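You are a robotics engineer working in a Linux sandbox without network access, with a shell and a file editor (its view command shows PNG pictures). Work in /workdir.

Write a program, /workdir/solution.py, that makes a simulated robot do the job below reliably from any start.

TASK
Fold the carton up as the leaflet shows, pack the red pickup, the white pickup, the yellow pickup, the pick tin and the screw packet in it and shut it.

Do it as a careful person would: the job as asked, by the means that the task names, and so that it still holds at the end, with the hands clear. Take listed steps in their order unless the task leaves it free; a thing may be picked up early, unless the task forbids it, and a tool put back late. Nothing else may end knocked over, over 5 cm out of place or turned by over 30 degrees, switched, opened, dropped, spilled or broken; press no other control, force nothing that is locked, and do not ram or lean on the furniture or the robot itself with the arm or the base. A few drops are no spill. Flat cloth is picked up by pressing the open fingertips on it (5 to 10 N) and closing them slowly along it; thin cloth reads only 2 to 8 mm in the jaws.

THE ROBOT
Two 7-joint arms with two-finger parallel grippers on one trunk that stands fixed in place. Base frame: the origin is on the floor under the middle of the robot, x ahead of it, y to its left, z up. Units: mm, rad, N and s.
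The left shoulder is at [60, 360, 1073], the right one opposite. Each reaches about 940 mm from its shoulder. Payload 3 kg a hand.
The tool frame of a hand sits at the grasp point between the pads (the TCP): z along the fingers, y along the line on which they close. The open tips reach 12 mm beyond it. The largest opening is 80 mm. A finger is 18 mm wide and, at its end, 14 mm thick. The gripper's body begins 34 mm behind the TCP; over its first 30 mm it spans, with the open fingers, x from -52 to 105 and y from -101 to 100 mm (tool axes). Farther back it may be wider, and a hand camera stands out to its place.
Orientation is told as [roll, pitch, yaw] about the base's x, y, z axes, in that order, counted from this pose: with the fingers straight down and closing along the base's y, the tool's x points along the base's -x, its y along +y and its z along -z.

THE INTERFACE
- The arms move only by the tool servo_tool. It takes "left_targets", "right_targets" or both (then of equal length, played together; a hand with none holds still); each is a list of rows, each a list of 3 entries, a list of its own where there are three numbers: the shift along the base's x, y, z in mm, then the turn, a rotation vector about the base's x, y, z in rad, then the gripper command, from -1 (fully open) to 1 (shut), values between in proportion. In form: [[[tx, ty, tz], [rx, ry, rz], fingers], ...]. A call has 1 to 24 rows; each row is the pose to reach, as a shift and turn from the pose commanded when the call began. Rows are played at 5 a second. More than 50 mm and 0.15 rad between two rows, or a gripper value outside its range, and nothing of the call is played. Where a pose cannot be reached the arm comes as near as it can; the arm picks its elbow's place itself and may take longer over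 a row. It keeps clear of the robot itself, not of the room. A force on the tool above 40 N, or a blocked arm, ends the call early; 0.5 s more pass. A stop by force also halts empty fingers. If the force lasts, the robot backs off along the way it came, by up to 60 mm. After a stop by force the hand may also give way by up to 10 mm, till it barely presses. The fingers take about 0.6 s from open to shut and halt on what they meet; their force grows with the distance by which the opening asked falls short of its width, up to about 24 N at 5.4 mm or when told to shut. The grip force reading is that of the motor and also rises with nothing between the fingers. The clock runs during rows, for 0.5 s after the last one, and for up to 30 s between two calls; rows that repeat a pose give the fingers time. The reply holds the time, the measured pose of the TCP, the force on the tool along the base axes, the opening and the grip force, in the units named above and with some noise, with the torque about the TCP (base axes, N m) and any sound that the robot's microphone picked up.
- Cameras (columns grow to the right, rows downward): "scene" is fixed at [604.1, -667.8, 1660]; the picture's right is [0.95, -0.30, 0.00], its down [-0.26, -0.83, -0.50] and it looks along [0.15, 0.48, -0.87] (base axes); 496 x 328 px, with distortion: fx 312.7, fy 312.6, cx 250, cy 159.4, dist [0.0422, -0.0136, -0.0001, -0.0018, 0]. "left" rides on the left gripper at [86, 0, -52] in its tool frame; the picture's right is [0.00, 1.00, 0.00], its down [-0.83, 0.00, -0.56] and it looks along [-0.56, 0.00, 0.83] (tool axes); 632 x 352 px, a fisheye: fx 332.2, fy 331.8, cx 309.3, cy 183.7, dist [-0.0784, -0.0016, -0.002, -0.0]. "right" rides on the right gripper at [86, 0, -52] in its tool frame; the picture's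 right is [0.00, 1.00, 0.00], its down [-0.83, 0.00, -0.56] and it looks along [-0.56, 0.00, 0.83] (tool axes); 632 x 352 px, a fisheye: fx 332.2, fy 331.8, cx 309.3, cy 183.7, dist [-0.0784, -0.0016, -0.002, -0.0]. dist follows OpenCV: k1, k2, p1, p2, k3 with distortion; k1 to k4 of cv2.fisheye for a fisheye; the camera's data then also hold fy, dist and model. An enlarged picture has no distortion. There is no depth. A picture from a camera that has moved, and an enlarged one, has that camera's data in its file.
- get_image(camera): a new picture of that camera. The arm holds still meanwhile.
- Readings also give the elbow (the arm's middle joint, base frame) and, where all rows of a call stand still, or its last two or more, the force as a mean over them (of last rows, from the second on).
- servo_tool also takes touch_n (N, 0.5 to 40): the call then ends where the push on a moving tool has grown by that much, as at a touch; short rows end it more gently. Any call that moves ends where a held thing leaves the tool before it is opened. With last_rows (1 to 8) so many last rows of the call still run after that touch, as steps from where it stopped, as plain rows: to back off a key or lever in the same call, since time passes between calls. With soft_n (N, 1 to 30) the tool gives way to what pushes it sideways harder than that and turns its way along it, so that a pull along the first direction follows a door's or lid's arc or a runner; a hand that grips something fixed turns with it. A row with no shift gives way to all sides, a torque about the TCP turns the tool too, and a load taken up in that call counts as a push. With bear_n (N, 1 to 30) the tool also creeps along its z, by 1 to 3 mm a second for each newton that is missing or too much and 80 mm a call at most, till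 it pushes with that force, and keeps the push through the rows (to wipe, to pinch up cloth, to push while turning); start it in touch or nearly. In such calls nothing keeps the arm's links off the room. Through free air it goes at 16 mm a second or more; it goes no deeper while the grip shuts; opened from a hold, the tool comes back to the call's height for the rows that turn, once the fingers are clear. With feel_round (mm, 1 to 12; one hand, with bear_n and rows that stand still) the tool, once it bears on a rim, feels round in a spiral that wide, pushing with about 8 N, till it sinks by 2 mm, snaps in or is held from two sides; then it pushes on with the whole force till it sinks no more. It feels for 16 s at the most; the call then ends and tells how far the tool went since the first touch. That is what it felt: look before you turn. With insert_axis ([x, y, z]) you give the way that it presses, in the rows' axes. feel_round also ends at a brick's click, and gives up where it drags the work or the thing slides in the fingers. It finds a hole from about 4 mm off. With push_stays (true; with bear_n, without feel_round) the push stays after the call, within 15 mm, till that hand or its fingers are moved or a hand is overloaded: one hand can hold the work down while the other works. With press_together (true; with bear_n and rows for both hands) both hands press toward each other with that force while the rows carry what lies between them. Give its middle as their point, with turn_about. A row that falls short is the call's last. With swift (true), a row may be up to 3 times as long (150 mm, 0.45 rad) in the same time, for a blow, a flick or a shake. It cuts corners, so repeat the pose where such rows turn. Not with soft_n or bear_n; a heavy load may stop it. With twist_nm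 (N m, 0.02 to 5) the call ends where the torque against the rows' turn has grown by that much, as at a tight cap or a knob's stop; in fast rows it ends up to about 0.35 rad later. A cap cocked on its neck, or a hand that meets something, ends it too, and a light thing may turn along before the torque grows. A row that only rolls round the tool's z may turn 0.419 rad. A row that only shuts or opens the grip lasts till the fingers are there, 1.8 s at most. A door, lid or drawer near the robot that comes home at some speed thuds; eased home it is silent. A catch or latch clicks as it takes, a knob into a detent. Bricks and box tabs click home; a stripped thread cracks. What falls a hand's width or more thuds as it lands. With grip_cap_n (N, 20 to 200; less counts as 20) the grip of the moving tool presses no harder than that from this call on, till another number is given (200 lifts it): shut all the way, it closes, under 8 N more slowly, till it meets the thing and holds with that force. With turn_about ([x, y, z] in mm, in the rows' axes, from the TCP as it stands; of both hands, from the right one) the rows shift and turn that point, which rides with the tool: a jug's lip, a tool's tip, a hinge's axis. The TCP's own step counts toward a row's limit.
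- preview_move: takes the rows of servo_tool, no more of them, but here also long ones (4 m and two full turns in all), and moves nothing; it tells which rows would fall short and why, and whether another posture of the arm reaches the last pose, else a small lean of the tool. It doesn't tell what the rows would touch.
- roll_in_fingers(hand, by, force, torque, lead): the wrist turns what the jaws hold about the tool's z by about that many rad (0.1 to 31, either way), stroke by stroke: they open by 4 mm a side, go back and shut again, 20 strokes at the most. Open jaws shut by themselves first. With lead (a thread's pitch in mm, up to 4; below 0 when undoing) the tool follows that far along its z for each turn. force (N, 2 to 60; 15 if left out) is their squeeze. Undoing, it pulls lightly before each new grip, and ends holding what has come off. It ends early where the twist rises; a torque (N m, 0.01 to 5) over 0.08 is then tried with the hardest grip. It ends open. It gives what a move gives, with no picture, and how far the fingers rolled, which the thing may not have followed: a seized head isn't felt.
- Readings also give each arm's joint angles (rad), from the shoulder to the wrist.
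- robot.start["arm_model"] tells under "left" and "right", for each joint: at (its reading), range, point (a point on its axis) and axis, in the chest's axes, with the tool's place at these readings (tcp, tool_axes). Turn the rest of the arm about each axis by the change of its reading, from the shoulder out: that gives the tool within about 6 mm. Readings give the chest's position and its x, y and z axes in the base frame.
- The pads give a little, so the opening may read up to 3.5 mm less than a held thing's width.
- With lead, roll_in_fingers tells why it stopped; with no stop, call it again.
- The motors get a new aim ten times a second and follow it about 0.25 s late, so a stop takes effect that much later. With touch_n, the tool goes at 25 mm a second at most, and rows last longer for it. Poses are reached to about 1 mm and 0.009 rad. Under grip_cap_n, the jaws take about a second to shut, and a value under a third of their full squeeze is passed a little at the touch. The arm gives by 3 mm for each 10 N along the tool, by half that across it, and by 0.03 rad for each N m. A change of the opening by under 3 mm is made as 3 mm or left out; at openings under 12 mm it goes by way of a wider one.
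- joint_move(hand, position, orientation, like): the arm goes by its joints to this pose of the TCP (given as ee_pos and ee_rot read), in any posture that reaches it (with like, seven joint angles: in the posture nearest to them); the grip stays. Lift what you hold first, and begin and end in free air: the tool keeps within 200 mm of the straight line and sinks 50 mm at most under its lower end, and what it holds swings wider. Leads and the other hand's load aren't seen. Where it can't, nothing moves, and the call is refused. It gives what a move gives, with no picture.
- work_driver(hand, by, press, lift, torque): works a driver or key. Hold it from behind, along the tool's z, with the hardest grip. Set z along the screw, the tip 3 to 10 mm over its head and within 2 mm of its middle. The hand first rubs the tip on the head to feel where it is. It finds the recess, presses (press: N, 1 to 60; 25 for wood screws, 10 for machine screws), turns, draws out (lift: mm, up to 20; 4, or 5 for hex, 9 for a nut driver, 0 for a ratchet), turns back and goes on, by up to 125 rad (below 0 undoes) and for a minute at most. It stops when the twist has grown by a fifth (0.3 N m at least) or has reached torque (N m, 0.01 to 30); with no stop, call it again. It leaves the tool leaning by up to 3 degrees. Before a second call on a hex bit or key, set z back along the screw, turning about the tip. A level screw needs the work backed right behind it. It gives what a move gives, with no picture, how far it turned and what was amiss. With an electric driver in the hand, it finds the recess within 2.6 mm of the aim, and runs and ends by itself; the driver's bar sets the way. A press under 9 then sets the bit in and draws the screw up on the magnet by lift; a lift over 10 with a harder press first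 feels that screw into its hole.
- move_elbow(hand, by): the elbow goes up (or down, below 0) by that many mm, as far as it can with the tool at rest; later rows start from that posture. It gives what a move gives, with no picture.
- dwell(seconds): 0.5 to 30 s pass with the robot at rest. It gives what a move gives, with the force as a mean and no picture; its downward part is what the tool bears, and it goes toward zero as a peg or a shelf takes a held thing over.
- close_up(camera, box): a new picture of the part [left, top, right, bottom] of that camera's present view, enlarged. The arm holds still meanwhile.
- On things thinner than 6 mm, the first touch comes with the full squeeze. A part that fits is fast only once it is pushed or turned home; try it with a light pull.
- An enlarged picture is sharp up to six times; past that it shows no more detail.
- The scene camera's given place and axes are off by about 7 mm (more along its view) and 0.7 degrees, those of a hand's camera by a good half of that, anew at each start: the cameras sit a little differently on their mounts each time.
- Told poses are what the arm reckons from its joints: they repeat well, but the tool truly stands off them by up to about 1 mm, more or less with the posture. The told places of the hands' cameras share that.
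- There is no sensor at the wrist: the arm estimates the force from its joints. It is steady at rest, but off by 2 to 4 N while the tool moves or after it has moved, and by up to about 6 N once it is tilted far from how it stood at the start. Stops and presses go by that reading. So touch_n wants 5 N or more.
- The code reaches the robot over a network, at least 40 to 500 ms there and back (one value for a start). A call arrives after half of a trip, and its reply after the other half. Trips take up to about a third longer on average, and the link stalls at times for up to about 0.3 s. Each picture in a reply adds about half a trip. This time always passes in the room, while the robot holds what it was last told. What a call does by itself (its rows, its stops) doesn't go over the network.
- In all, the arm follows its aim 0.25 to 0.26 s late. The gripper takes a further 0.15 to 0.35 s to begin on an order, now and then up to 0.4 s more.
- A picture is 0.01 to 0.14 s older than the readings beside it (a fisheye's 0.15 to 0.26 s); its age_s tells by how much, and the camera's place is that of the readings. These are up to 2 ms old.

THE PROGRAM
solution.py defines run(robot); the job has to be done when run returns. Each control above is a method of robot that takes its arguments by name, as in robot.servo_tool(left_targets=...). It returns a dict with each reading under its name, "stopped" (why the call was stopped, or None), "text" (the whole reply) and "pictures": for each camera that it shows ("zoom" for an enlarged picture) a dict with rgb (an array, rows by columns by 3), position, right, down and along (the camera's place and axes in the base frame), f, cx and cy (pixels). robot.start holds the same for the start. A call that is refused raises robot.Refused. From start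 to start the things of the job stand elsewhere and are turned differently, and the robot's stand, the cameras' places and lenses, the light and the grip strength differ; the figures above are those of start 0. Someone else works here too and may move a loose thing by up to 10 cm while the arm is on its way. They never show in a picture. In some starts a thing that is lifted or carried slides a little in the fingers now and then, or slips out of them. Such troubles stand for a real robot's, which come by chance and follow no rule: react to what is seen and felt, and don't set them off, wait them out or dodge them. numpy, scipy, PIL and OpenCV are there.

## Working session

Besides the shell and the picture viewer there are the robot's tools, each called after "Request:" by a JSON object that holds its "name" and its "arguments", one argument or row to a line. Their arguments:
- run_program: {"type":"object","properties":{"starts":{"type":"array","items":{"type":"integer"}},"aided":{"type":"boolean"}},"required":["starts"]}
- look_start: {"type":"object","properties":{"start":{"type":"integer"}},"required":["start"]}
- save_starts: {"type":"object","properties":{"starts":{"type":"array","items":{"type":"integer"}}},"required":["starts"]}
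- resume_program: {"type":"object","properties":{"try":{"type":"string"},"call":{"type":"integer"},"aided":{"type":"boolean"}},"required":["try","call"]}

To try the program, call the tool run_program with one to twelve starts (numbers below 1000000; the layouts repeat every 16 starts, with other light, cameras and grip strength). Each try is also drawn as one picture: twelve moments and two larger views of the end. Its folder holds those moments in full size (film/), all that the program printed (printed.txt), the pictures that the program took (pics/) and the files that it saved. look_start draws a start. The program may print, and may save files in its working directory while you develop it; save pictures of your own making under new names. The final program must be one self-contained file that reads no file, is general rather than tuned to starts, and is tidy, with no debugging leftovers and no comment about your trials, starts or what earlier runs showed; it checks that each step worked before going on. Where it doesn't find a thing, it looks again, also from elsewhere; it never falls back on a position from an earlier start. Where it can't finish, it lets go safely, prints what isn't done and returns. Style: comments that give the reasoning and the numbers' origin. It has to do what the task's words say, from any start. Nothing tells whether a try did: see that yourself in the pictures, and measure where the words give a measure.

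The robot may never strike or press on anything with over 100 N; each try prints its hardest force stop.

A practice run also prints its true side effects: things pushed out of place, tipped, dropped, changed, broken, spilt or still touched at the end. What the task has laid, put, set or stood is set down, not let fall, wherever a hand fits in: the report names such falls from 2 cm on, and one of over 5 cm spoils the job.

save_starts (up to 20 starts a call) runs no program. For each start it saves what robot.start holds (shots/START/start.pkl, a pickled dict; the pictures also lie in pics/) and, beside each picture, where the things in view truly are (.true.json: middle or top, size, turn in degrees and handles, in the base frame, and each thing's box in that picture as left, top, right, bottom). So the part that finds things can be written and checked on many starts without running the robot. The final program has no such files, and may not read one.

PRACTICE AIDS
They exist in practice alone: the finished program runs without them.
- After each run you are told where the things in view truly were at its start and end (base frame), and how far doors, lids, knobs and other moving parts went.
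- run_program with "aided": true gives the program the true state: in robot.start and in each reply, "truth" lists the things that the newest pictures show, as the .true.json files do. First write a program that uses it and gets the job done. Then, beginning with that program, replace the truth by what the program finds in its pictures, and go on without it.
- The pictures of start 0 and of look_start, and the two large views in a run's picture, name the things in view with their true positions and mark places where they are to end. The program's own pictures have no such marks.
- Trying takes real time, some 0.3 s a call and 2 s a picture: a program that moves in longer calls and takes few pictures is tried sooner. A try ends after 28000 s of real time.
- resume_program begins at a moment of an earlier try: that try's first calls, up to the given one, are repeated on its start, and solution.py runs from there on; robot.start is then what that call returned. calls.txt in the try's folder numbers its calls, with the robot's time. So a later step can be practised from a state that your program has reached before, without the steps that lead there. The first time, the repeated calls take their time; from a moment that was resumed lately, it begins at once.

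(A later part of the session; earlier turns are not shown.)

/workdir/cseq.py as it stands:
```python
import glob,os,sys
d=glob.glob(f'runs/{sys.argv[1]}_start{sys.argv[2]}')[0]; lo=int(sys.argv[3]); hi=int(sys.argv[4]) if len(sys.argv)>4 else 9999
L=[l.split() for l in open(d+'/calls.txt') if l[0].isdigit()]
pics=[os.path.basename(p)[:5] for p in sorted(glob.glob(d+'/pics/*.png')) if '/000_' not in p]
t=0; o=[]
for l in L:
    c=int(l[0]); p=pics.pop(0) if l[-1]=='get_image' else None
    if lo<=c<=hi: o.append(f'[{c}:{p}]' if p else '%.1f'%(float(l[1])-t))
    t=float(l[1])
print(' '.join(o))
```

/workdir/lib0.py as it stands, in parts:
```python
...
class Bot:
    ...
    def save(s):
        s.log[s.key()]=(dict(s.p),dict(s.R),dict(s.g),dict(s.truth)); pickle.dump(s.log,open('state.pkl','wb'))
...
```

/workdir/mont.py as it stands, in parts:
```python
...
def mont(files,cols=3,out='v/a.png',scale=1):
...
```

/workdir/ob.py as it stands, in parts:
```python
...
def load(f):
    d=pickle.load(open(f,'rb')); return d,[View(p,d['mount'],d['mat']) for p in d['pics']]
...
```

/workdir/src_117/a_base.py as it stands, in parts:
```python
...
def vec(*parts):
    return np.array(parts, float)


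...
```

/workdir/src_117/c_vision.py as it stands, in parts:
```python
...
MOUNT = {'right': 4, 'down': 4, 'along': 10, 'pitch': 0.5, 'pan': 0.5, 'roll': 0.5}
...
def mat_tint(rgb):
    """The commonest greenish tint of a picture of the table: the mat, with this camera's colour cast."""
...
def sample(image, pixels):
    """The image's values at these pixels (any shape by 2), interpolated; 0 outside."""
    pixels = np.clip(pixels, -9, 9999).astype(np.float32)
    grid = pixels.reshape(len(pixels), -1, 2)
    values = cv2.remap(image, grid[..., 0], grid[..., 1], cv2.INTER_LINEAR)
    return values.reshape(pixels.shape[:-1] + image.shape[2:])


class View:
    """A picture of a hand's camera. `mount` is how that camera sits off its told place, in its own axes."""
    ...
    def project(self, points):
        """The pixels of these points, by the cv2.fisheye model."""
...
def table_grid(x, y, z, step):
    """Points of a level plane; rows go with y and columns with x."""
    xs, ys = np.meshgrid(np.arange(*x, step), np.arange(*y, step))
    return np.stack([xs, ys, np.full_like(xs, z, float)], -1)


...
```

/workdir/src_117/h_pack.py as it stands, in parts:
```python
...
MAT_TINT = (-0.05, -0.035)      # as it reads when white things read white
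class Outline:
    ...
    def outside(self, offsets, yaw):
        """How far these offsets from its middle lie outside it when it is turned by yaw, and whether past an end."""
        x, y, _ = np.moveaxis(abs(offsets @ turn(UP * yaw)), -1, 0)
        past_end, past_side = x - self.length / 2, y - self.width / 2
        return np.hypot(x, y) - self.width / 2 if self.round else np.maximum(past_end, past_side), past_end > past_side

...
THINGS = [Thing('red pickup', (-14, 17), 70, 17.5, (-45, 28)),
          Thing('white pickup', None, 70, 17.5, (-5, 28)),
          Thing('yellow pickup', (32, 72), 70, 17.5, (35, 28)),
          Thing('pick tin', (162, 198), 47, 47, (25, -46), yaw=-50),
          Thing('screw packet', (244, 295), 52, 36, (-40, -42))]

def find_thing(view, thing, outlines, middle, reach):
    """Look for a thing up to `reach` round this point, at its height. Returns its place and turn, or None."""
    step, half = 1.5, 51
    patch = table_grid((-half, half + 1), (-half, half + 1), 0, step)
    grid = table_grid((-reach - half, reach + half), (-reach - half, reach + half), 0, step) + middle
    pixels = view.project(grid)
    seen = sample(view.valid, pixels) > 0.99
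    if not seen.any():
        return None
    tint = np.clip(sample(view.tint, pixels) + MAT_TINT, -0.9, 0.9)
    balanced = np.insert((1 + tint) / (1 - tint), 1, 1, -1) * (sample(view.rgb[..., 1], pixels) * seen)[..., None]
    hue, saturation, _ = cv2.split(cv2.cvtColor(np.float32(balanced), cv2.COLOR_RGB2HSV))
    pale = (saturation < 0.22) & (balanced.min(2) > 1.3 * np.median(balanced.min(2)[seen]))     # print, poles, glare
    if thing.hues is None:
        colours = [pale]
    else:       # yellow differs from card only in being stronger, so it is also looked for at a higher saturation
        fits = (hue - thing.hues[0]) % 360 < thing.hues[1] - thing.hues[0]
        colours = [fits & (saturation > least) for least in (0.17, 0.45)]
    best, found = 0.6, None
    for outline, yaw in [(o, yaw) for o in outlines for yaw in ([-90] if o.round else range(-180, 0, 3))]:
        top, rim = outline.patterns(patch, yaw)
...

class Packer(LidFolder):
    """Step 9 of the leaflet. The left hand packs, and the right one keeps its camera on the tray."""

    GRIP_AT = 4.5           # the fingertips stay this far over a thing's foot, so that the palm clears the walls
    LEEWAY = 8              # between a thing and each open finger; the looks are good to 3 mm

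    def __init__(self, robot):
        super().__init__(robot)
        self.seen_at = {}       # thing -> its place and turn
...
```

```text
truly, at the end (base frame, mm): carton middle [631.0, -127.0, 741.0], turned -179.0 degrees; red pickup middle [584.0, -101.0, 752.0], turned -89.0 degrees; carton inside top [632.0, -129.0, 743.0], turned -179.0 degrees; white pickup middle [624.0, -97.0, 752.0], turned -89.0 degrees; yellow pickup middle [663.0, -98.0, 752.0], turned -89.0 degrees; pick tin middle [655.0, -172.0, 751.0], turned -40.0 degrees; screw packet middle [594.0, -174.0, 751.0], turned -89.0 degrees; packing board middle [715.0, 133.0, 744.0], turned -91.0 degrees; grey t-shirt middle [715.0, 356.0, 781.0], its own corners (two of the hem, then the upper outer ends) [[579.0, 400.0, 742.0], [715.0, 374.0, 741.0], [629.0, 279.0, 743.0], [645.0, 434.0, 741.0]], the middle of its top edge [854.0, 347.0, 749.0], 13% lying open; carton wall top middle [630.0, -44.0, 791.0], turned to 89.3 degrees (shut 90.0, open 0.0); carton front wall middle [630.0, -40.0, 766.0], turned to 89.4 degrees (shut 90.0, open 0.0); carton inner wall middle [630.0, -47.0, 766.0], turned to 89.8 degrees (shut 90.0, open 0.0); carton right side middle [545.0, -129.0, 766.0], turned to 89.5 degrees (shut 90.0, open 0.0); carton right lid wing middle [552.0, -133.0, 770.0], turned to 97.5 degrees (shut 90.0, open 0.0); carton lid middle [632.0, -134.0, 789.0], turned to 93.3 degrees (shut 90.0, open 0.0); carton right back ear middle [574.0, -211.0, 766.0], turned to 89.9 degrees (shut 90.0, open 0.0)
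truly, parts that move: carton front wall turns from 90 (shut) to 0 (open) degrees: -0 at the start, -0.2 to 94.1 on the way, 89.4 at the end; carton wall top turns from 90 (shut) to 0 (open) degrees: -0 at the start, -0.5 to 98.7 on the way, 89.3 at the end; carton inner wall turns from 90 (shut) to 0 (open) degrees: 0 at the start, 0 to 105.1 on the way, 89.8 at the end; carton right front ear turns from 90 (shut) to 0 (open) degrees: -0 at the start, -6.3 to 122.3 on the way, 89.6 at the end; carton left front ear turns from 90 (shut) to 0 (open) degrees: -0 at the start, -16.6 to 116.4 on the way, 89.6 at the end; carton right side turns from 90 (shut) to 0 (open) degrees: 0 at the start, 0 to 139.6 on the way, 89.5 at the end; carton left side turns from 90 (shut) to 0 (open) degrees: 0 at the start, -0.1 to 144.1 on the way, 91 at the end; carton back wall turns from 90 (shut) to 0 (open) degrees: -0 at the start, -0.2 to 90.7 on the way, 87.5 at the end
Trouble with packing the screw packet: it slipped out of the fingers.
Trouble with standing the tray in its place: the front wall is not in the fingers.
The carton is folded, packed and shut.

start 88: the program ran to its end; ended at 1159 s after 547 calls; force stops 0; side effects: none; picture: runs/117_start88/film.png
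truly, at the start (base frame, mm): carton middle [721.0, -164.0, 741.0], turned 173.0 degrees; red pickup middle [840.0, 157.0, 758.0], turned -94.0 degrees; carton inside top [720.0, -166.0, 743.0], turned 173.0 degrees; white pickup middle [781.0, 157.0, 758.0], turned -103.0 degrees; yellow pickup middle [723.0, 157.0, 758.0], turned -96.0 degrees; pick tin middle [656.0, 213.0, 757.0], turned -88.0 degrees; screw packet middle [645.0, 133.0, 757.0], turned -104.0 degrees; carton right side middle [610.0, -150.0, 741.0], turned to 0.0 degrees (shut 90.0, open 0.0); carton right back ear middle [596.0, -259.0, 741.0], turned to 0.0 degrees (shut 90.0, open 0.0); carton back wall middle [706.0, -274.0, 741.0], turned to -0.0 degrees (shut 90.0, open 0.0); carton right front ear middle [625.0, -38.0, 741.0], turned to -0.0 degrees (shut 90.0, open 0.0); carton front wall middle [735.0, -54.0, 741.0], turned to -0.0 degrees (shut 90.0, open 0.0); carton left side middle [831.0, -178.0, 741.0], turned to 0.0 degrees (shut 90.0, open 0.0); carton wall top middle [739.0, -26.0, 741.0], turned to -0.0 degrees (shut 90.0, open 0.0); carton left back ear middle [816.0, -288.0, 741.0], turned to 0.0 degrees (shut 90.0, open 0.0); packing board middle [735.0, 161.0, 744.0], turned -98.0 degrees
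truly, at the end (base frame, mm): carton middle [626.0, -130.0, 741.0], turned -180.0 degrees; red pickup middle [586.0, -102.0, 752.0], turned -91.0 degrees; carton inside top [626.0, -132.0, 743.0], turned -180.0 degrees; white pickup middle [626.0, -98.0, 752.0], turned -90.0 degrees; yellow pickup middle [666.0, -101.0, 752.0], turned -90.0 degrees; pick tin middle [656.0, -175.0, 751.0], turned -48.0 degrees; screw packet middle [587.0, -170.0, 751.0], turned -90.0 degrees; packing board middle [735.0, 161.0, 744.0], turned -98.0 degrees; carton wall top middle [626.0, -47.0, 791.0], turned to 89.2 degrees (shut 90.0, open 0.0); carton front wall middle [626.0, -44.0, 766.0], turned to 89.4 degrees (shut 90.0, open 0.0); carton inner wall middle [626.0, -51.0, 766.0], turned to 90.0 degrees (shut 90.0, open 0.0); grey t-shirt middle [715.0, 456.0, 781.0], its own corners (two of the hem, then the upper outer ends) [[579.0, 500.0, 742.0], [715.0, 474.0, 741.0], [629.0, 379.0, 743.0], [645.0, 534.0, 741.0]], the middle of its top edge [854.0, 447.0, 749.0], 13% lying open; carton right side middle [539.0, -130.0, 766.0], turned to 90.0 degrees (shut 90.0, open 0.0); carton right lid wing middle [546.0, -134.0, 771.0], turned to 97.2 degrees (shut 90.0, open 0.0); carton lid middle [626.0, -137.0, 790.0], turned to 92.9 degrees (shut 90.0, open 0.0); carton right back ear middle [567.0, -214.0, 766.0], turned to 89.4 degrees (shut 90.0, open 0.0)
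truly, parts that move: carton right side turns from 90 (shut) to 0 (open) degrees: 0 at the start, 0 to 140 on the way, 90 at the end; carton right back ear turns from 90 (shut) to 0 (open) degrees: 0 at the start, -7 to 163.9 on the way, 89.4 at the end; carton back wall turns from 90 (shut) to 0 (open) degrees: -0 at the start, -0.6 to 90.7 on the way, 87.5 at the end; carton right front ear turns from 90 (shut) to 0 (open) degrees: -0 at the start, -6.8 to 128.5 on the way, 89.6 at the end; carton front wall turns from 90 (shut) to 0 (open) degrees: -0 at the start, -0.8 to 94.2 on the way, 89.4 at the end; carton left side turns from 90 (shut) to 0 (open) degrees: 0 at the start, -0.1 to 143.7 on the way, 90.8 at the end; carton wall top turns from 90 (shut) to 0 (open) degrees: -0 at the start, -0.6 to 98.6 on the way, 89.2 at the end; carton left back ear turns from 90 (shut) to 0 (open) degrees: 0 at the start, -15.8 to 161.9 on the way, 89.5 at the end
The carton is folded, packed and shut.

start 89: the program ran to its end; ended at 1154 s after 552 calls; force stops 0; side effects: none; picture: runs/117_start89/film.png
truly, at the start (base frame, mm): carton middle [722.0, -211.0, 741.0], turned -162.0 degrees; red pickup middle [820.0, 116.0, 758.0], turned -74.0 degrees; carton inside top [722.0, -212.0, 743.0], turned -162.0 degrees; white pickup middle [765.0, 97.0, 758.0], turned -83.0 degrees; yellow pickup middle [710.0, 77.0, 758.0], turned -76.0 degrees; pick tin middle [628.0, 107.0, 757.0], turned -68.0 degrees; screw packet middle [644.0, 29.0, 757.0], turned -84.0 degrees; carton right side middle [616.0, -246.0, 741.0], turned to 0.0 degrees (shut 90.0, open 0.0); carton right back ear middle [651.0, -351.0, 741.0], turned to 0.0 degrees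 (shut 90.0, open 0.0); carton right front ear middle [581.0, -139.0, 741.0], turned to -0.0 degrees (shut 90.0, open 0.0); carton back wall middle [757.0, -316.0, 741.0], turned to -0.0 degrees (shut 90.0, open 0.0); carton right lid wing middle [695.0, -452.0, 741.0], turned to 0.0 degrees (shut 90.0, open 0.0); carton front wall middle [687.0, -105.0, 741.0], turned to -0.0 degrees (shut 90.0, open 0.0); carton wall top middle [678.0, -79.0, 741.0], turned to -0.0 degrees (shut 90.0, open 0.0); carton lid middle [790.0, -417.0, 741.0], turned to 0.0 degrees (shut 90.0, open 0.0); grey t-shirt middle [715.0, 356.0, 781.0], its own corners (two of the hem, then the upper outer ends) [[579.0, 400.0, 742.0], [715.0, 374.0, 741.0], [629.0, 279.0, 743.0], [645.0, 435.0, 741.0]], the middle of its top edge [854.0, 347.0, 749.0], 13% lying open
truly, at the end (base frame, mm): carton middle [628.0, -129.0, 741.0], turned -180.0 degrees; red pickup middle [586.0, -100.0, 752.0], turned -90.0 degrees; carton inside top [628.0, -130.0, 743.0], turned -180.0 degrees; white pickup middle [626.0, -98.0, 752.0], turned -90.0 degrees; yellow pickup middle [666.0, -99.0, 752.0], turned -89.0 degrees; pick tin middle [656.0, -174.0, 751.0], turned -29.0 degrees; screw packet middle [589.0, -171.0, 751.0], turned -86.0 degrees; grey t-shirt middle [715.0, 356.0, 781.0], its own corners (two of the hem, then the upper outer ends) [[579.0, 400.0, 742.0], [715.0, 374.0, 741.0], [629.0, 279.0, 743.0], [645.0, 435.0, 741.0]], the middle of its top edge [854.0, 347.0, 749.0], 13% lying open; carton wall top middle [627.0, -45.0, 791.0], turned to 90.1 degrees (shut 90.0, open 0.0); packing board middle [720.0, 85.0, 744.0], turned -78.0 degrees; carton front wall middle [627.0, -42.0, 766.0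], turned to 89.4 degrees (shut 90.0, open 0.0); carton lid flap middle [627.0, -53.0, 771.0], turned to 87.1 degrees (shut 90.0, open 0.0); carton right side middle [541.0, -129.0, 766.0], turned to 90.1 degrees (shut 90.0, open 0.0); carton right lid wing middle [548.0, -133.0, 772.0], turned to 97.0 degrees (shut 90.0, open 0.0); carton lid middle [628.0, -136.0, 791.0], turned to 92.5 degrees (shut 90.0, open 0.0); carton right back ear middle [569.0, -212.0, 766.0], turned to 89.4 degrees (shut 90.0, open 0.0)
truly, parts that move: carton right side turns from 90 (shut) to 0 (open) degrees: 0 at the start, 0 to 140.5 on the way, 90.1 at the end; carton right back ear turns from 90 (shut) to 0 (open) degrees: 0 at the start, -7.6 to 162 on the way, 89.4 at the end; carton right front ear turns from 90 (shut) to 0 (open) degrees: -0 at the start, -7.5 to 125.7 on the way, 89.6 at the end; carton back wall turns from 90 (shut) to 0 (open) degrees: -0 at the start, -0.5 to 90.6 on the way, 87.4 at the end; carton right lid wing turns from 90 (shut) to 0 (open) degrees: 0 at the start, 0 to 169.9 on the way, 97 at the end; carton front wall turns from 90 (shut) to 0 (open) degrees: -0 at the start, -0.1 to 94 on the way, 89.4 at the end; carton wall top turns from 90 (shut) to 0 (open) degrees: -0 at the start, -0.6 to 98.6 on the way, 90.1 at the end; carton lid turns from 90 (shut) to 0 (open) degrees: 0 at the start, -3.1 to 92.5 on the way, 92.5 at the end
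The carton is folded, packed and shut.

start 90: the program ran to its end; ended at 1257 s after 580 calls; force stops 0; side effects: none; picture: runs/117_start90/film.png
truly, at the start (base frame, mm): carton middle [724.0, -227.0, 741.0], turned 170.0 degrees; red pickup middle [694.0, 89.0, 758.0], turned 105.0 degrees; carton inside top [724.0, -229.0, 743.0], turned 170.0 degrees; white pickup middle [749.0, 108.0, 758.0], turned 96.0 degrees; yellow pickup middle [805.0, 126.0, 758.0], turned 103.0 degrees; pick tin middle [886.0, 95.0, 757.0], turned 111.0 degrees; screw packet middle [871.0, 173.0, 757.0], turned 95.0 degrees; carton right back ear middle [595.0, -316.0, 741.0], turned to 0.0 degrees (shut 90.0, open 0.0); carton back wall middle [704.0, -337.0, 741.0], turned to -0.0 degrees (shut 90.0, open 0.0); carton right lid wing middle [584.0, -426.0, 741.0], turned to 0.0 degrees (shut 90.0, open 0.0); carton right side middle [615.0, -207.0, 741.0], turned to 0.0 degrees (shut 90.0, open 0.0); carton lid middle [684.0, -441.0, 741.0], turned to 0.0 degrees (shut 90.0, open 0.0); carton left back ear middle [813.0, -356.0, 741.0], turned to 0.0 degrees (shut 90.0, open 0.0); carton left lid wing middle [783.0, -463.0, 741.0], turned to 0.0 degrees (shut 90.0, open 0.0); carton lid flap middle [666.0, -541.0, 741.0], turned to 0.0 degrees (shut 90.0, open 0.0); carton left side middle [833.0, -248.0, 741.0], turned to 0.0 degrees (shut 90.0, open 0.0)
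truly, at the end (base frame, mm): carton middle [626.0, -130.0, 741.0], turned 180.0 degrees; red pickup middle [582.0, -102.0, 752.0], turned 89.0 degrees; carton inside top [626.0, -131.0, 743.0], turned 180.0 degrees; white pickup middle [622.0, -99.0, 752.0], turned 89.0 degrees; yellow pickup middle [665.0, -103.0, 752.0], turned 89.0 degrees; pick tin middle [655.0, -175.0, 751.0], turned 151.0 degrees; screw packet middle [586.0, -172.0, 751.0], turned 91.0 degrees; grey t-shirt middle [715.0, 356.0, 781.0], its own corners (two of the hem, then the upper outer ends) [[579.0, 400.0, 742.0], [715.0, 374.0, 741.0], [629.0, 279.0, 743.0], [645.0, 434.0, 741.0]], the middle of its top edge [854.0, 347.0, 749.0], 13% lying open; carton wall top middle [627.0, -46.0, 790.0], turned to 90.8 degrees (shut 90.0, open 0.0); carton front wall middle [627.0, -43.0, 766.0], turned to 89.4 degrees (shut 90.0, open 0.0); carton inner wall middle [627.0, -50.0, 766.0], turned to 88.4 degrees (shut 90.0, open 0.0); carton lid flap middle [627.0, -54.0, 768.0], turned to 86.3 degrees (shut 90.0, open 0.0); packing board middle [795.0, 118.0, 744.0], turned 101.0 degrees; carton right side middle [540.0, -129.0, 766.0], turned to 90.1 degrees (shut 90.0, open 0.0); carton right lid wing middle [547.0, -133.0, 770.0], turned to 97.0 degrees (shut 90.0, open 0.0); carton lid middle [626.0, -137.0, 789.0], turned to 93.4 degrees (shut 90.0, open 0.0)
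truly, parts that move: carton right back ear turns from 90 (shut) to 0 (open) degrees: 0 at the start, -9.1 to 163.6 on the way, 89.4 at the end; carton back wall turns from 90 (shut) to 0 (open) degrees: -0 at the start, -0.4 to 90.7 on the way, 87.5 at the end; carton right lid wing turns from 90 (shut) to 0 (open) degrees: 0 at the start, 0 to 170.7 on the way, 97 at the end; carton right side turns from 90 (shut) to 0 (open) degrees: 0 at the start, 0 to 141.3 on the way, 90.1 at the end; carton lid turns from 90 (shut) to 0 (open) degrees: 0 at the start, -3.1 to 93.4 on the way, 93.4 at the end; carton left back ear turns from 90 (shut) to 0 (open) degrees: 0 at the start, -16.4 to 161.8 on the way, 89.5 at the end; carton left lid wing turns from 90 (shut) to 0 (open) degrees: 0 at the start, -1.2 to 170.2 on the way, 97.1 at the end; carton lid flap turns from 90 (shut) to 0 (open) degrees: 0 at the start, -2.6 to 111.4 on the way, 86.3 at the end
Trouble with packing the yellow pickup: it is not in the fingers.
The carton is folded, packed and shut.

start 91: the program ran to its end; ended at 1359 s after 577 calls; force stops 0; side effects: none; picture: runs/117_start91/film.png
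truly, at the start (base frame, mm): carton middle [758.0, -253.0, 741.0], turned 165.0 degrees; red pickup middle [610.0, 125.0, 758.0], turned 77.0 degrees; carton inside top [758.0, -255.0, 743.0], turned 165.0 degrees; white pickup middle [668.0, 116.0, 758.0], turned 68.0 degrees; yellow pickup middle [725.0, 106.0, 758.0], turned 75.0 degrees; pick tin middle [782.0, 40.0, 757.0], turned 83.0 degrees; screw packet middle [806.0, 117.0, 757.0], turned 67.0 degrees; packing board middle [713.0, 104.0, 744.0], turned 73.0 degrees; grey t-shirt middle [715.0, 356.0, 781.0], its own corners (two of the hem, then the upper outer ends) [[579.0, 400.0, 742.0], [715.0, 374.0, 741.0], [629.0, 279.0, 743.0], [645.0, 434.0, 741.0]], the middle of its top edge [854.0, 347.0, 749.0], 13% lying open; carton right back ear middle [623.0, -332.0, 741.0], turned to 0.0 degrees (shut 90.0, open 0.0); carton right side middle [650.0, -225.0, 741.0], turned to 0.0 degrees (shut 90.0, open 0.0); carton right lid wing middle [604.0, -441.0, 741.0], turned to 0.0 degrees (shut 90.0, open 0.0); carton back wall middle [730.0, -361.0, 741.0], turned to -0.0 degrees (shut 90.0, open 0.0); carton right front ear middle [679.0, -116.0, 741.0], turned to -0.0 degrees (shut 90.0, open 0.0); carton lid middle [703.0, -463.0, 741.0], turned to 0.0 degrees (shut 90.0, open 0.0); carton front wall middle [786.0, -145.0, 741.0], turned to -0.0 degrees (shut 90.0, open 0.0)
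truly, at the end (base frame, mm): carton middle [627.0, -131.0, 741.0], turned 180.0 degrees; red pickup middle [583.0, -104.0, 752.0], turned 89.0 degrees; carton inside top [627.0, -133.0, 743.0], turned 180.0 degrees; white pickup middle [623.0, -102.0, 752.0], turned 89.0 degrees; yellow pickup middle [666.0, -102.0, 752.0], turned 90.0 degrees; pick tin middle [655.0, -176.0, 751.0], turned 123.0 degrees; screw packet middle [587.0, -173.0, 751.0], turned 90.0 degrees; grey t-shirt middle [715.0, 356.0, 781.0], its own corners (two of the hem, then the upper outer ends) [[579.0, 400.0, 742.0], [715.0, 374.0, 741.0], [629.0, 279.0, 743.0], [645.0, 434.0, 741.0]], the middle of its top edge [854.0, 347.0, 749.0], 13% lying open; packing board middle [713.0, 104.0, 744.0], turned 73.0 degrees; carton wall top middle [627.0, -47.0, 791.0], turned to 90.1 degrees (shut 90.0, open 0.0); carton front wall middle [627.0, -44.0, 766.0], turned to 89.4 degrees (shut 90.0, open 0.0); carton inner wall middle [627.0, -51.0, 766.0], turned to 89.0 degrees (shut 90.0, open 0.0); carton right side middle [540.0, -130.0, 766.0], turned to 90.1 degrees (shut 90.0, open 0.0); carton right lid wing middle [547.0, -135.0, 770.0], turned to 97.5 degrees (shut 90.0, open 0.0); carton lid middle [627.0, -138.0, 789.0], turned to 93.5 degrees (shut 90.0, open 0.0); carton right back ear middle [567.0, -214.0, 766.0], turned to 89.4 degrees (shut 90.0, open 0.0)
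truly, parts that move: carton right back ear turns from 90 (shut) to 0 (open) degrees: 0 at the start, -9.4 to 161.7 on the way, 89.4 at the end; carton right side turns from 90 (shut) to 0 (open) degrees: 0 at the start, 0 to 141.4 on the way, 90.1 at the end; carton right lid wing turns from 90 (shut) to 0 (open) degrees: 0 at the start, -0.3 to 170.6 on the way, 97.5 at the end; carton back wall turns from 90 (shut) to 0 (open) degrees: -0 at the start, -0.3 to 90.7 on the way, 87.5 at the end; carton right front ear turns from 90 (shut) to 0 (open) degrees: -0 at the start, -9.3 to 127.9 on the way, 89.6 at the end; carton lid turns from 90 (shut) to 0 (open) degrees: 0 at the start, -3 to 93.5 on the way, 93.5 at the end; carton front wall turns from 90 (shut) to 0 (open) degrees: -0 at the start, -1.4 to 93.6 on the way, 89.4 at the end; carton wall top turns from 90 (shut) to 0 (open) degrees: -0 at the start, -0.6 to 98.7 on the way, 90.1 at the end
Trouble with packing the white pickup: it slipped out of the fingers.
Trouble with packing the red pickup: it slipped out of the fingers.
The carton is folded, packed and shut.

start 92: the program ran to its end; ended at 1462 s after 632 calls; force stops 0; side effects: none; picture: runs/117_start92/film.png
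truly, at the start (base frame, mm): carton middle [715.0, -216.0, 741.0], turned -178.0 degrees; red pickup middle [678.0, 94.0, 758.0], turned 94.0 degrees; carton inside top [715.0, -218.0, 743.0], turned -178.0 degrees; white pickup middle [736.0, 102.0, 758.0], turned 85.0 degrees; yellow pickup middle [794.0, 109.0, 758.0], turned 92.0 degrees; pick tin middle [868.0, 63.0, 757.0], turned 100.0 degrees; screw packet middle [868.0, 143.0, 757.0], turned 84.0 degrees; carton right side middle [604.0, -219.0, 741.0], turned to 0.0 degrees (shut 90.0, open 0.0); carton right back ear middle [608.0, -330.0, 741.0], turned to 0.0 degrees (shut 90.0, open 0.0); grey t-shirt middle [715.0, 356.0, 781.0], its own corners (two of the hem, then the upper outer ends) [[579.0, 400.0, 742.0], [715.0, 374.0, 741.0], [629.0, 279.0, 743.0], [645.0, 434.0, 741.0]], the middle of its top edge [854.0, 347.0, 749.0], 13% lying open; carton right front ear middle [601.0, -107.0, 741.0], turned to -0.0 degrees (shut 90.0, open 0.0); carton right lid wing middle [621.0, -440.0, 741.0], turned to 0.0 degrees (shut 90.0, open 0.0); carton back wall middle [719.0, -327.0, 741.0], turned to -0.0 degrees (shut 90.0, open 0.0); packing board middle [783.0, 103.0, 744.0], turned 90.0 degrees; carton lid middle [722.0, -433.0, 741.0], turned to 0.0 degrees (shut 90.0, open 0.0); carton front wall middle [712.0, -105.0, 741.0], turned to -0.0 degrees (shut 90.0, open 0.0)
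truly, at the end (base frame, mm): carton middle [626.0, -127.0, 741.0], turned 180.0 degrees; red pickup middle [582.0, -100.0, 752.0], turned 90.0 degrees; carton inside top [626.0, -129.0, 743.0], turned 180.0 degrees; white pickup middle [623.0, -98.0, 752.0], turned 90.0 degrees; yellow pickup middle [662.0, -101.0, 752.0], turned 90.0 degrees; pick tin middle [655.0, -175.0, 751.0], turned 140.0 degrees; screw packet middle [586.0, -172.0, 751.0], turned 87.0 degrees; grey t-shirt middle [715.0, 356.0, 781.0], its own corners (two of the hem, then the upper outer ends) [[579.0, 400.0, 742.0], [715.0, 374.0, 741.0], [629.0, 279.0, 743.0], [645.0, 434.0, 741.0]], the middle of its top edge [854.0, 347.0, 749.0], 13% lying open; carton wall top middle [627.0, -44.0, 790.0], turned to 91.4 degrees (shut 90.0, open 0.0); carton front wall middle [627.0, -41.0, 766.0], turned to 89.4 degrees (shut 90.0, open 0.0); carton inner wall middle [627.0, -48.0, 766.0], turned to 87.8 degrees (shut 90.0, open 0.0); packing board middle [783.0, 104.0, 744.0], turned 90.0 degrees; carton right side middle [540.0, -127.0, 766.0], turned to 89.4 degrees (shut 90.0, open 0.0); carton right lid wing middle [547.0, -131.0, 770.0], turned to 97.9 degrees (shut 90.0, open 0.0); carton lid middle [626.0, -134.0, 789.0], turned to 93.3 degrees (shut 90.0, open 0.0); carton right back ear middle [567.0, -211.0, 766.0], turned to 89.4 degrees (shut 90.0, open 0.0)
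truly, parts that move: carton right side turns from 90 (shut) to 0 (open) degrees: 0 at the start, 0 to 141 on the way, 89.4 at the end; carton right back ear turns from 90 (shut) to 0 (open) degrees: 0 at the start, -8.5 to 164.2 on the way, 89.4 at the end; carton right front ear turns from 90 (shut) to 0 (open) degrees: -0 at the start, -8.4 to 122.7 on the way, 89.6 at the end; carton right lid wing turns from 90 (shut) to 0 (open) degrees: 0 at the start, 0 to 170.4 on the way, 97.9 at the end; carton back wall turns from 90 (shut) to 0 (open) degrees: -0 at the start, -0.2 to 90.7 on the way, 87.6 at the end; carton lid turns from 90 (shut) to 0 (open) degrees: 0 at the start, -3.1 to 93.3 on the way, 93.3 at the end; carton front wall turns from 90 (shut) to 0 (open) degrees: -0 at the start, -0.6 to 93.7 on the way, 89.4 at the end; carton wall top turns from 90 (shut) to 0 (open) degrees: -0 at the start, -0.6 to 98.9 on the way, 91.4 at the end
Trouble with packing the white pickup: it is not in the fingers.
Trouble with packing the white pickup: it was not found.
Trouble with packing the white pickup: it was not found.
The carton is folded, packed and shut.

start 93: the program ran to its end; ended at 1166 s after 559 calls; force stops 0; side effects: none; picture: runs/117_start93/film.png
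truly, at the start (base frame, mm): carton middle [736.0, -213.0, 741.0], turned 170.0 degrees; red pickup middle [832.0, 117.0, 758.0], turned -81.0 degrees; carton inside top [736.0, -214.0, 743.0], turned 170.0 degrees; white pickup middle [775.0, 104.0, 758.0], turned -90.0 degrees; yellow pickup middle [717.0, 91.0, 758.0], turned -83.0 degrees; pick tin middle [640.0, 131.0, 757.0], turned -75.0 degrees; screw packet middle [647.0, 51.0, 757.0], turned -91.0 degrees; grey t-shirt middle [715.0, 356.0, 781.0], its own corners (two of the hem, then the upper outer ends) [[579.0, 400.0, 742.0], [715.0, 374.0, 741.0], [629.0, 279.0, 743.0], [645.0, 434.0, 741.0]], the middle of its top edge [854.0, 347.0, 749.0], 13% lying open; carton right back ear middle [608.0, -303.0, 741.0], turned to 0.0 degrees (shut 90.0, open 0.0); carton right side middle [627.0, -194.0, 741.0], turned to 0.0 degrees (shut 90.0, open 0.0); packing board middle [728.0, 98.0, 744.0], turned -85.0 degrees; carton back wall middle [717.0, -322.0, 741.0], turned to -0.0 degrees (shut 90.0, open 0.0); carton right lid wing middle [599.0, -413.0, 741.0], turned to 0.0 degrees (shut 90.0, open 0.0); carton right front ear middle [646.0, -83.0, 741.0], turned to -0.0 degrees (shut 90.0, open 0.0); carton lid middle [699.0, -427.0, 741.0], turned to 0.0 degrees (shut 90.0, open 0.0); carton front wall middle [755.0, -103.0, 741.0], turned to -0.0 degrees (shut 90.0, open 0.0)
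truly, at the end (base frame, mm): carton middle [632.0, -129.0, 741.0], turned 180.0 degrees; red pickup middle [591.0, -103.0, 752.0], turned -90.0 degrees; carton inside top [632.0, -131.0, 743.0], turned 180.0 degrees; white pickup middle [631.0, -99.0, 752.0], turned -90.0 degrees; yellow pickup middle [671.0, -103.0, 752.0], turned -89.0 degrees; pick tin middle [662.0, -176.0, 751.0], turned -35.0 degrees; screw packet middle [592.0, -177.0, 751.0], turned -91.0 degrees; grey t-shirt middle [715.0, 356.0, 781.0], its own corners (two of the hem, then the upper outer ends) [[579.0, 400.0, 742.0], [715.0, 374.0, 741.0], [629.0, 279.0, 743.0], [645.0, 434.0, 741.0]], the middle of its top edge [854.0, 347.0, 749.0], 13% lying open; carton wall top middle [632.0, -46.0, 791.0], turned to 89.6 degrees (shut 90.0, open 0.0); packing board middle [728.0, 98.0, 744.0], turned -85.0 degrees; carton front wall middle [632.0, -42.0, 766.0], turned to 89.4 degrees (shut 90.0, open 0.0); carton inner wall middle [632.0, -50.0, 766.0], turned to 89.6 degrees (shut 90.0, open 0.0); carton lid flap middle [632.0, -54.0, 766.0], turned to 85.8 degrees (shut 90.0, open 0.0); carton right side middle [545.0, -129.0, 766.0], turned to 90.5 degrees (shut 90.0, open 0.0); carton right lid wing middle [552.0, -134.0, 769.0], turned to 97.0 degrees (shut 90.0, open 0.0); carton lid middle [632.0, -136.0, 788.0], turned to 93.9 degrees (shut 90.0, open 0.0)
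truly, parts that move: carton right back ear turns from 90 (shut) to 0 (open) degrees: 0 at the start, -6.6 to 163.3 on the way, 89.5 at the end; carton right side turns from 90 (shut) to 0 (open) degrees: 0 at the start, 0 to 139.7 on the way, 90.5 at the end; carton back wall turns from 90 (shut) to 0 (open) degrees: -0 at the start, -0.4 to 90.7 on the way, 87.5 at the end; carton right lid wing turns from 90 (shut) to 0 (open) degrees: 0 at the start, 0 to 170.5 on the way, 97 at the end; carton right front ear turns from 90 (shut) to 0 (open) degrees: -0 at the start, -6.5 to 126.5 on the way, 89.6 at the end; carton lid turns from 90 (shut) to 0 (open) degrees: 0 at the start, -3 to 93.9 on the way, 93.9 at the end; carton front wall turns from 90 (shut) to 0 (open) degrees: -0 at the start, -0.8 to 93.7 on the way, 89.4 at the end; carton left side turns from 90 (shut) to 0 (open) degrees: 0 at the start, -0.1 to 143.9 on the way, 91 at the end
The carton is folded, packed and shut.
```

```bash
cd /workdir; python3 cseq.py 117 92 345 560
```

```text
5.5 3.5 1.3 1.6 1.3 [350:403_r] 1.8 2.7 1.4 [354:407_l] 1.9 1.3 [357:410_r] 3.1 1.4 [360:413_l] 2.8 4.2 3.2 3.0 1.4 1.6 1.3 [368:421_r] 1.8 2.5 1.4 [372:426_l] 2.0 1.3 [375:429_l] 2.4 1.4 [378:432_l] 2.6 1.3 [381:435_l] 2.4 1.3 [384:438_l] 2.6 1.3 [387:441_l] 3.2 1.5 1.4 [391:445_r] 2.3 1.4 [394:448_l] 2.5 1.4 [397:451_l] 2.4 1.4 [400:454_l] 2.6 1.4 [403:457_l] 2.2 1.3 [406:461_l] 2.5 1.4 [409:464_l] 2.4 1.4 [412:467_l] 2.6 1.3 [415:470_l] 3.2 1.6 1.3 [419:474_r] 2.2 1.3 [422:477_l] 2.5 1.3 [425:480_l] 2.4 1.4 [428:483_l] 2.5 1.3 [431:486_l] 2.4 1.4 [434:489_l] 2.5 1.4 [437:492_l] 1.5 [439:494_l] 3.2 4.4 3.2 1.3 1.6 1.3 [446:502_r] 3.2 2.3 5.6 3.1 1.3 1.6 1.3 [454:510_r] 1.8 2.5 1.4 [458:514_l] 1.8 1.3 [461:517_r] 3.4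 1.3 [464:520_l] 2.9 4.5 3.2 1.3 1.6 1.3 [471:528_r] 3.8 2.6 5.6 3.2 1.4 1.6 1.4 [479:536_r] 1.8 2.5 1.3 [483:540_l] 1.9 1.4 [486:543_r] 4.0 2.1 [489:546_l] 5.6 3.6 3.7 2.0 1.3 1.5 1.3 [497:554_r] 1.8 5.2 1.3 [501:559_l] 5.5 3.5 2.4 1.9 1.4 1.5 1.4 [509:567_r] 1.8 5.2 1.3 [513:571_l] 2.9 4.4 3.3 1.3 1.6 1.3 [520:578_r] 4.2 2.9 5.6 3.3 1.3 1.5 1.4 [528:587_r] 2.1 2.5 1.4 [532:591_l] 1.8 1.3 [535:594_r] 3.9 1.3 [538:597_l] 5.9 3.9 4.7 1.9 1.3 1.6 1.3 [546:605_r] 1.7 5.5 1.4 [550:609_l] 1.6 [552:611_l] 3.3 4.3 3.3 1.3 1.5 1.4 [559:618_r] 3.9
```

```bash
cd /workdir && python -c "
from mont import mont
P='runs/117_start92/pics/'
mont([P+f for f in ('413_left.png','426_left.png','429_left.png','432_left.png','477_left.png','492_left.png')],cols=2,scale=1)"
```

```text
(no output)
```

View /workdir/v/a.png

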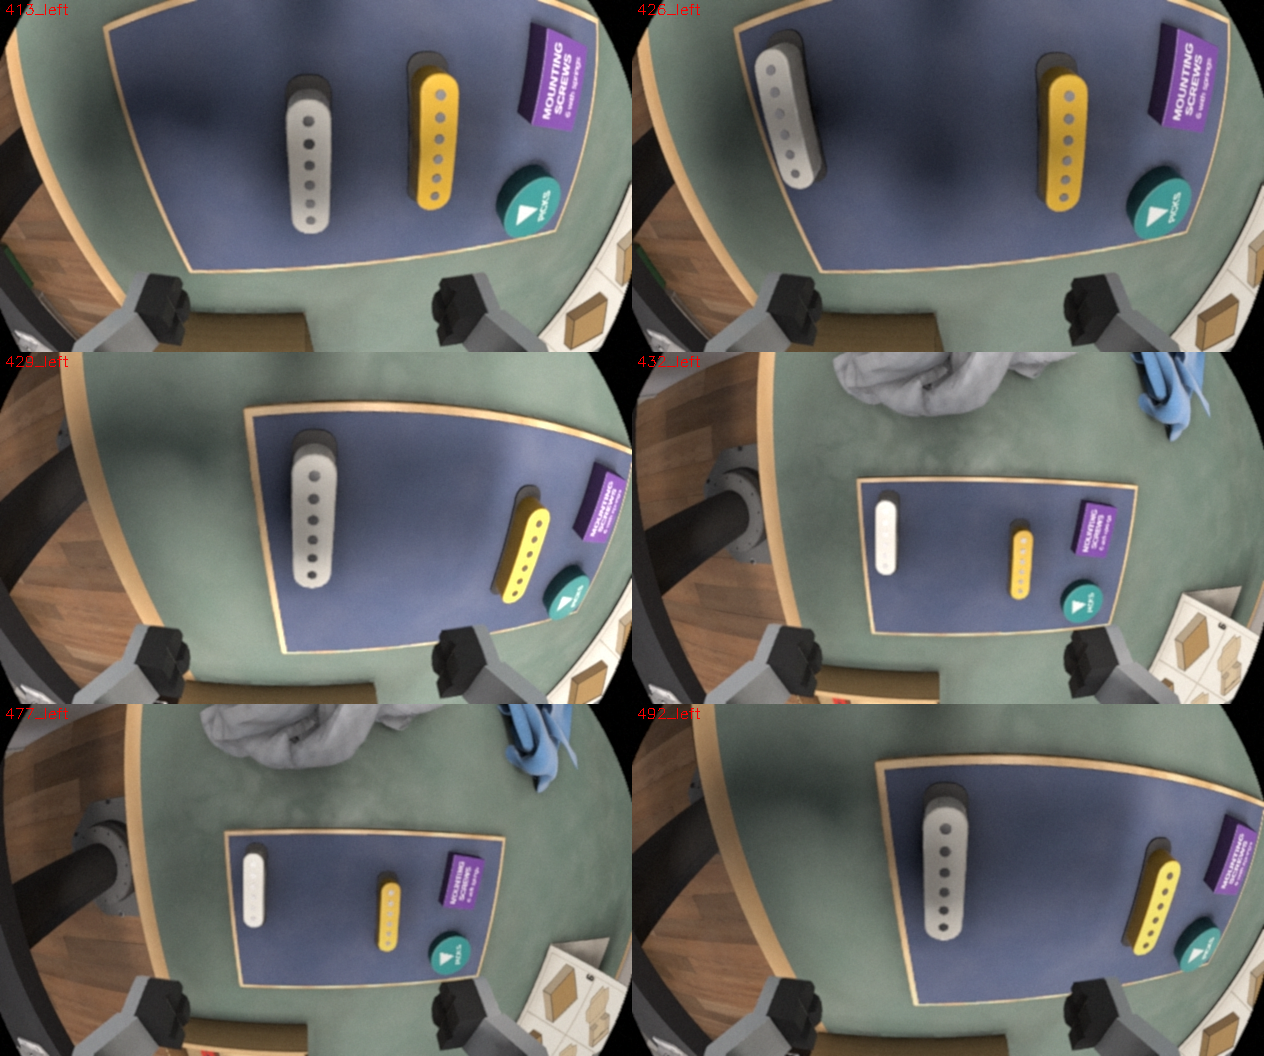

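```bash
cd /workdir && cat > t9.py <<'F'
import json,sys,pickle,glob,numpy as np,cv2
from PIL import Image
exec(''.join(open(f).read() for f in sorted(glob.glob('src/[a-i]_*.py'))))
def pic(path):
    d=json.load(open(path+'.json')); d['rgb']=np.array(Image.open(path+'.png').convert('RGB'))
    for k in('position','right','down','along'): d[k]=np.array(d[k],float)
    return d
if __name__=='__main__':
    P='runs/117_start92/pics/'
    first=sorted(glob.glob(P+'*_left.png'))[1][:-4]
    mat=mat_tint(pic(first)['rgb']); M=dict.fromkeys(MOUNT,0.)
    th=THINGS[1]
    v=View(pic(P+'432_left'),M,mat); place,yaw=find_thing(v,th,[th],vec(720,130,760),230); print(place,yaw,LAST)
    for n in (429,435,441,448,454,480,486,492):
        v=View(pic(P+f'{n}_left'),M,mat); r=find_thing(v,th,[th],place,90)
        grid=table_grid((-141,141),(-141,141),0,1.5)+place; px=v.project(grid); seen=sample(v.valid,px)>.99
        tint=np.clip(sample(v.tint,px)+MAT_TINT,-.9,.9); bal=np.insert((1+tint)/(1-tint),1,1,-1)*(sample(v.rgb[...,1],px)*seen)[...,None]
        h,s,_=cv2.split(cv2.cvtColor(np.float32(bal),cv2.COLOR_RGB2HSV)); m=bal.min(2); top=th.outside(grid-place,yaw)[0]<-3
        print(n,r and r[0].round(),round(LAST,2),'median',np.median(m[seen]).round(),'top',np.percentile(m[top],[25,50,75]).round(),'sat',np.percentile(s[top],[25,50,75]).round(2))
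    Image.fromarray(np.uint8(np.hstack([np.clip(m,0,255),np.clip(s*500,0,255)]))).resize((1128,564)).save('v/a.png')
F
python t9.py
```

```text
[670. 137. 760.] -93 0.9562162756919861
429 [673. 136. 760.] 0.61 median 112.0 top [133. 143. 163.] sat [0.04 0.05 0.05]
435 [673. 136. 760.] 0.6 median 94.0 top [113. 120. 137.] sat [0.04 0.05 0.05]
441 None 0.6 median 100.0 top [118. 127. 144.] sat [0.04 0.05 0.05]
448 [670. 137. 760.] 0.95 median 97.0 top [224. 227. 230.] sat [0.03 0.04 0.04]
454 [670. 137. 760.] 0.94 median 107.0 top [246. 249. 252.] sat [0.01 0.02 0.02]
480 None 0.6 median 101.0 top [121. 127. 145.] sat [0.04 0.05 0.05]
486 None 0.6 median 101.0 top [121. 129. 146.] sat [0.04 0.05 0.05]
492 [673. 136. 760.] 0.61 median 95.0 top [114. 121. 139.] sat [0.04 0.05 0.05]
```

View /workdir/v/a.png

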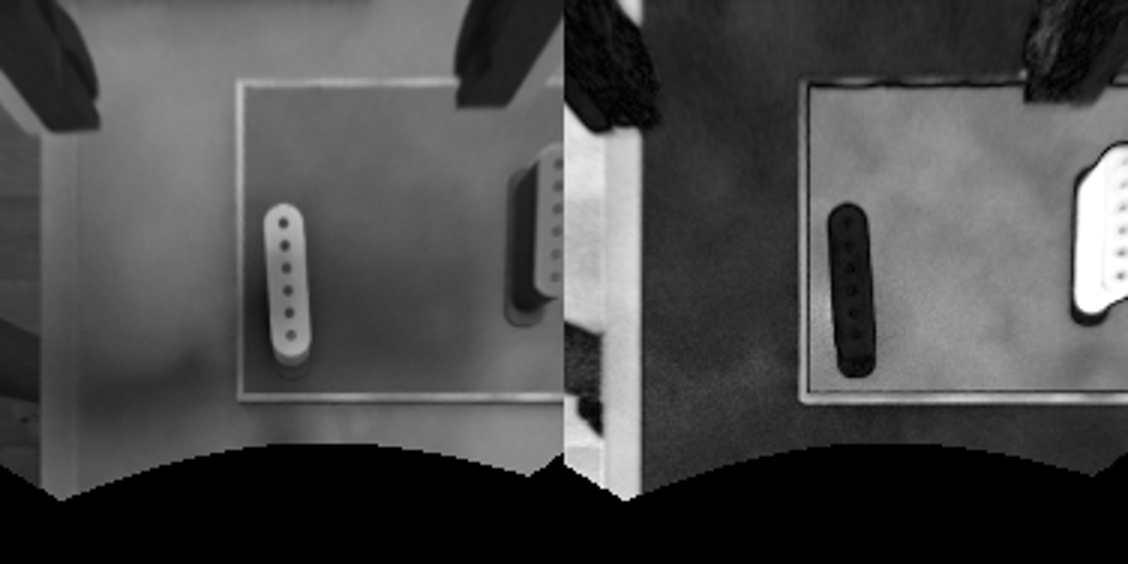

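```bash
cd /workdir && nproc && cat > t10.py <<'F'
from t9 import *
import t9,inspect,re
from multiprocessing import Pool
cv2.setNumThreads(1)
src=open('src/h_pack.py').read(); fn=src[src.index('def find_thing'):src.index('class Packer')]
old="(balanced.min(2) > 1.3 * np.median(balanced.min(2)[seen]))"
assert old in fn
def variant(expr):
    g=dict(t9.__dict__); exec(fn.replace(old,expr),g); return g
loc="cv2.medianBlur(np.uint8(np.where(seen,np.minimum(balanced.min(2),255),np.median(balanced.min(2)[seen]))),51)"
V=[variant(old),variant(f"(balanced.min(2) > 1.3 * {loc})"),variant(f"(balanced.min(2) > 1.3 * np.minimum({loc},np.median(balanced.min(2)[seen])))")]
def job(P):
    L=sorted(glob.glob(P+'/pics/*_left.png')); mat=mat_tint(pic(L[1][:-4])['rgb']); M=dict.fromkeys(MOUNT,0.); out=[]
    for f in L:
        if int(f.split('/')[-1][:3])<385: continue
        p=pic(f[:-4]); v=View(p,M,mat)
        tcp=p['position']+86*np.array(p['down'])*0.83+86*0.56*np.array(p['along'])+52*(0.83*p['along']-0.56*p['down'])
        close=tcp[2]<860
        if not close and tcp[2]<955: continue
        mid=vec(tcp[0],tcp[1]-(0 if close else 40),760)
        for th in THINGS:
            row=[]
            for g in V:
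                r=g['find_thing'](v,th,[th],mid,90 if close else 230) if (close or th.hues is None) else None
                row.append((r and r[0].round(1),r and r[1],g.get('LAST') if r else 0))
            out.append((f,close,th.name,mid,row))
    return out
if __name__=='__main__':
    with Pool(8) as p: R=sum(p.map(job,sorted(glob.glob('runs/117_start*')+glob.glob('runs/108_start*'))),[])
    pickle.dump(R,open('/tmp/R.pkl','wb')); print(len(R))
F
time timeout 570 python t10.py
```

```text
2
2185
real	3m30.136s
user	6m41.198s
sys	0m1.250s
```

```bash
cd /workdir && python - <<'F'
import pickle,numpy as np
R=pickle.load(open('/tmp/R.pkl','rb'))
for name in sorted({r[2] for r in R}):
  for close in (True,False):
    rows=[r for r in R if r[2]==name and r[1]==close]
    if not rows: continue
    near=lambda r,k:r[4][k][0] is not None and (not close or np.linalg.norm((r[4][k][0]-r[3])[:2])<25)
    sel=[r for r in rows if any(near(r,k) for k in range(3))]
    S=np.array([[x[2] for x in r[4]] for r in sel])
    print(name,close,len(rows),len(sel),'found',(S>0).sum(0),'pcts',np.percentile(S,[0,5,25,50],axis=0).T.round(2).tolist())
print()
for f,close,name,mid,row in R:
    P=[x[0] for x in row]
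    if any(p is None for p in P)!=all(p is None for p in P) or (P[0] is not None and P[2] is not None and P[1] is not None and max(np.linalg.norm(P[0]-p) for p in P)>3):
        print(f[5:].replace('/pics',''),close,name,[(None if p is None else (p-mid)[:2].round().tolist(),round(s,2)) for p,_,s in row])
F
```

```text
pick tin True 399 63 found [63 63 63] pcts [[0.75, 0.79, 0.86, 0.89], [0.82, 0.84, 0.89, 0.92], [0.82, 0.84, 0.89, 0.92]]Traceback (most recent call last):
  File "<stdin>", line 10, in <module>
    return _quantile_unchecked(
        a, q, axis, out, overwrite_input, method, keepdims, weights)
    return _ureduce(a,
                    func=_quantile_ureduce_func,
    ...<5 lines>...
                    overwrite_input=overwrite_input,
                    method=method)
    r = func(a, **kwargs)
    result = _quantile(arr,
                       quantiles=q,
    ...<2 lines>...
                       out=out,
                       weights=wgt)
    slices_having_nans = np.isnan(arr[-1, ...])
                                  ~~~^^^^^^^^^
IndexError: index -1 is out of bounds for axis 0 with size 0
```

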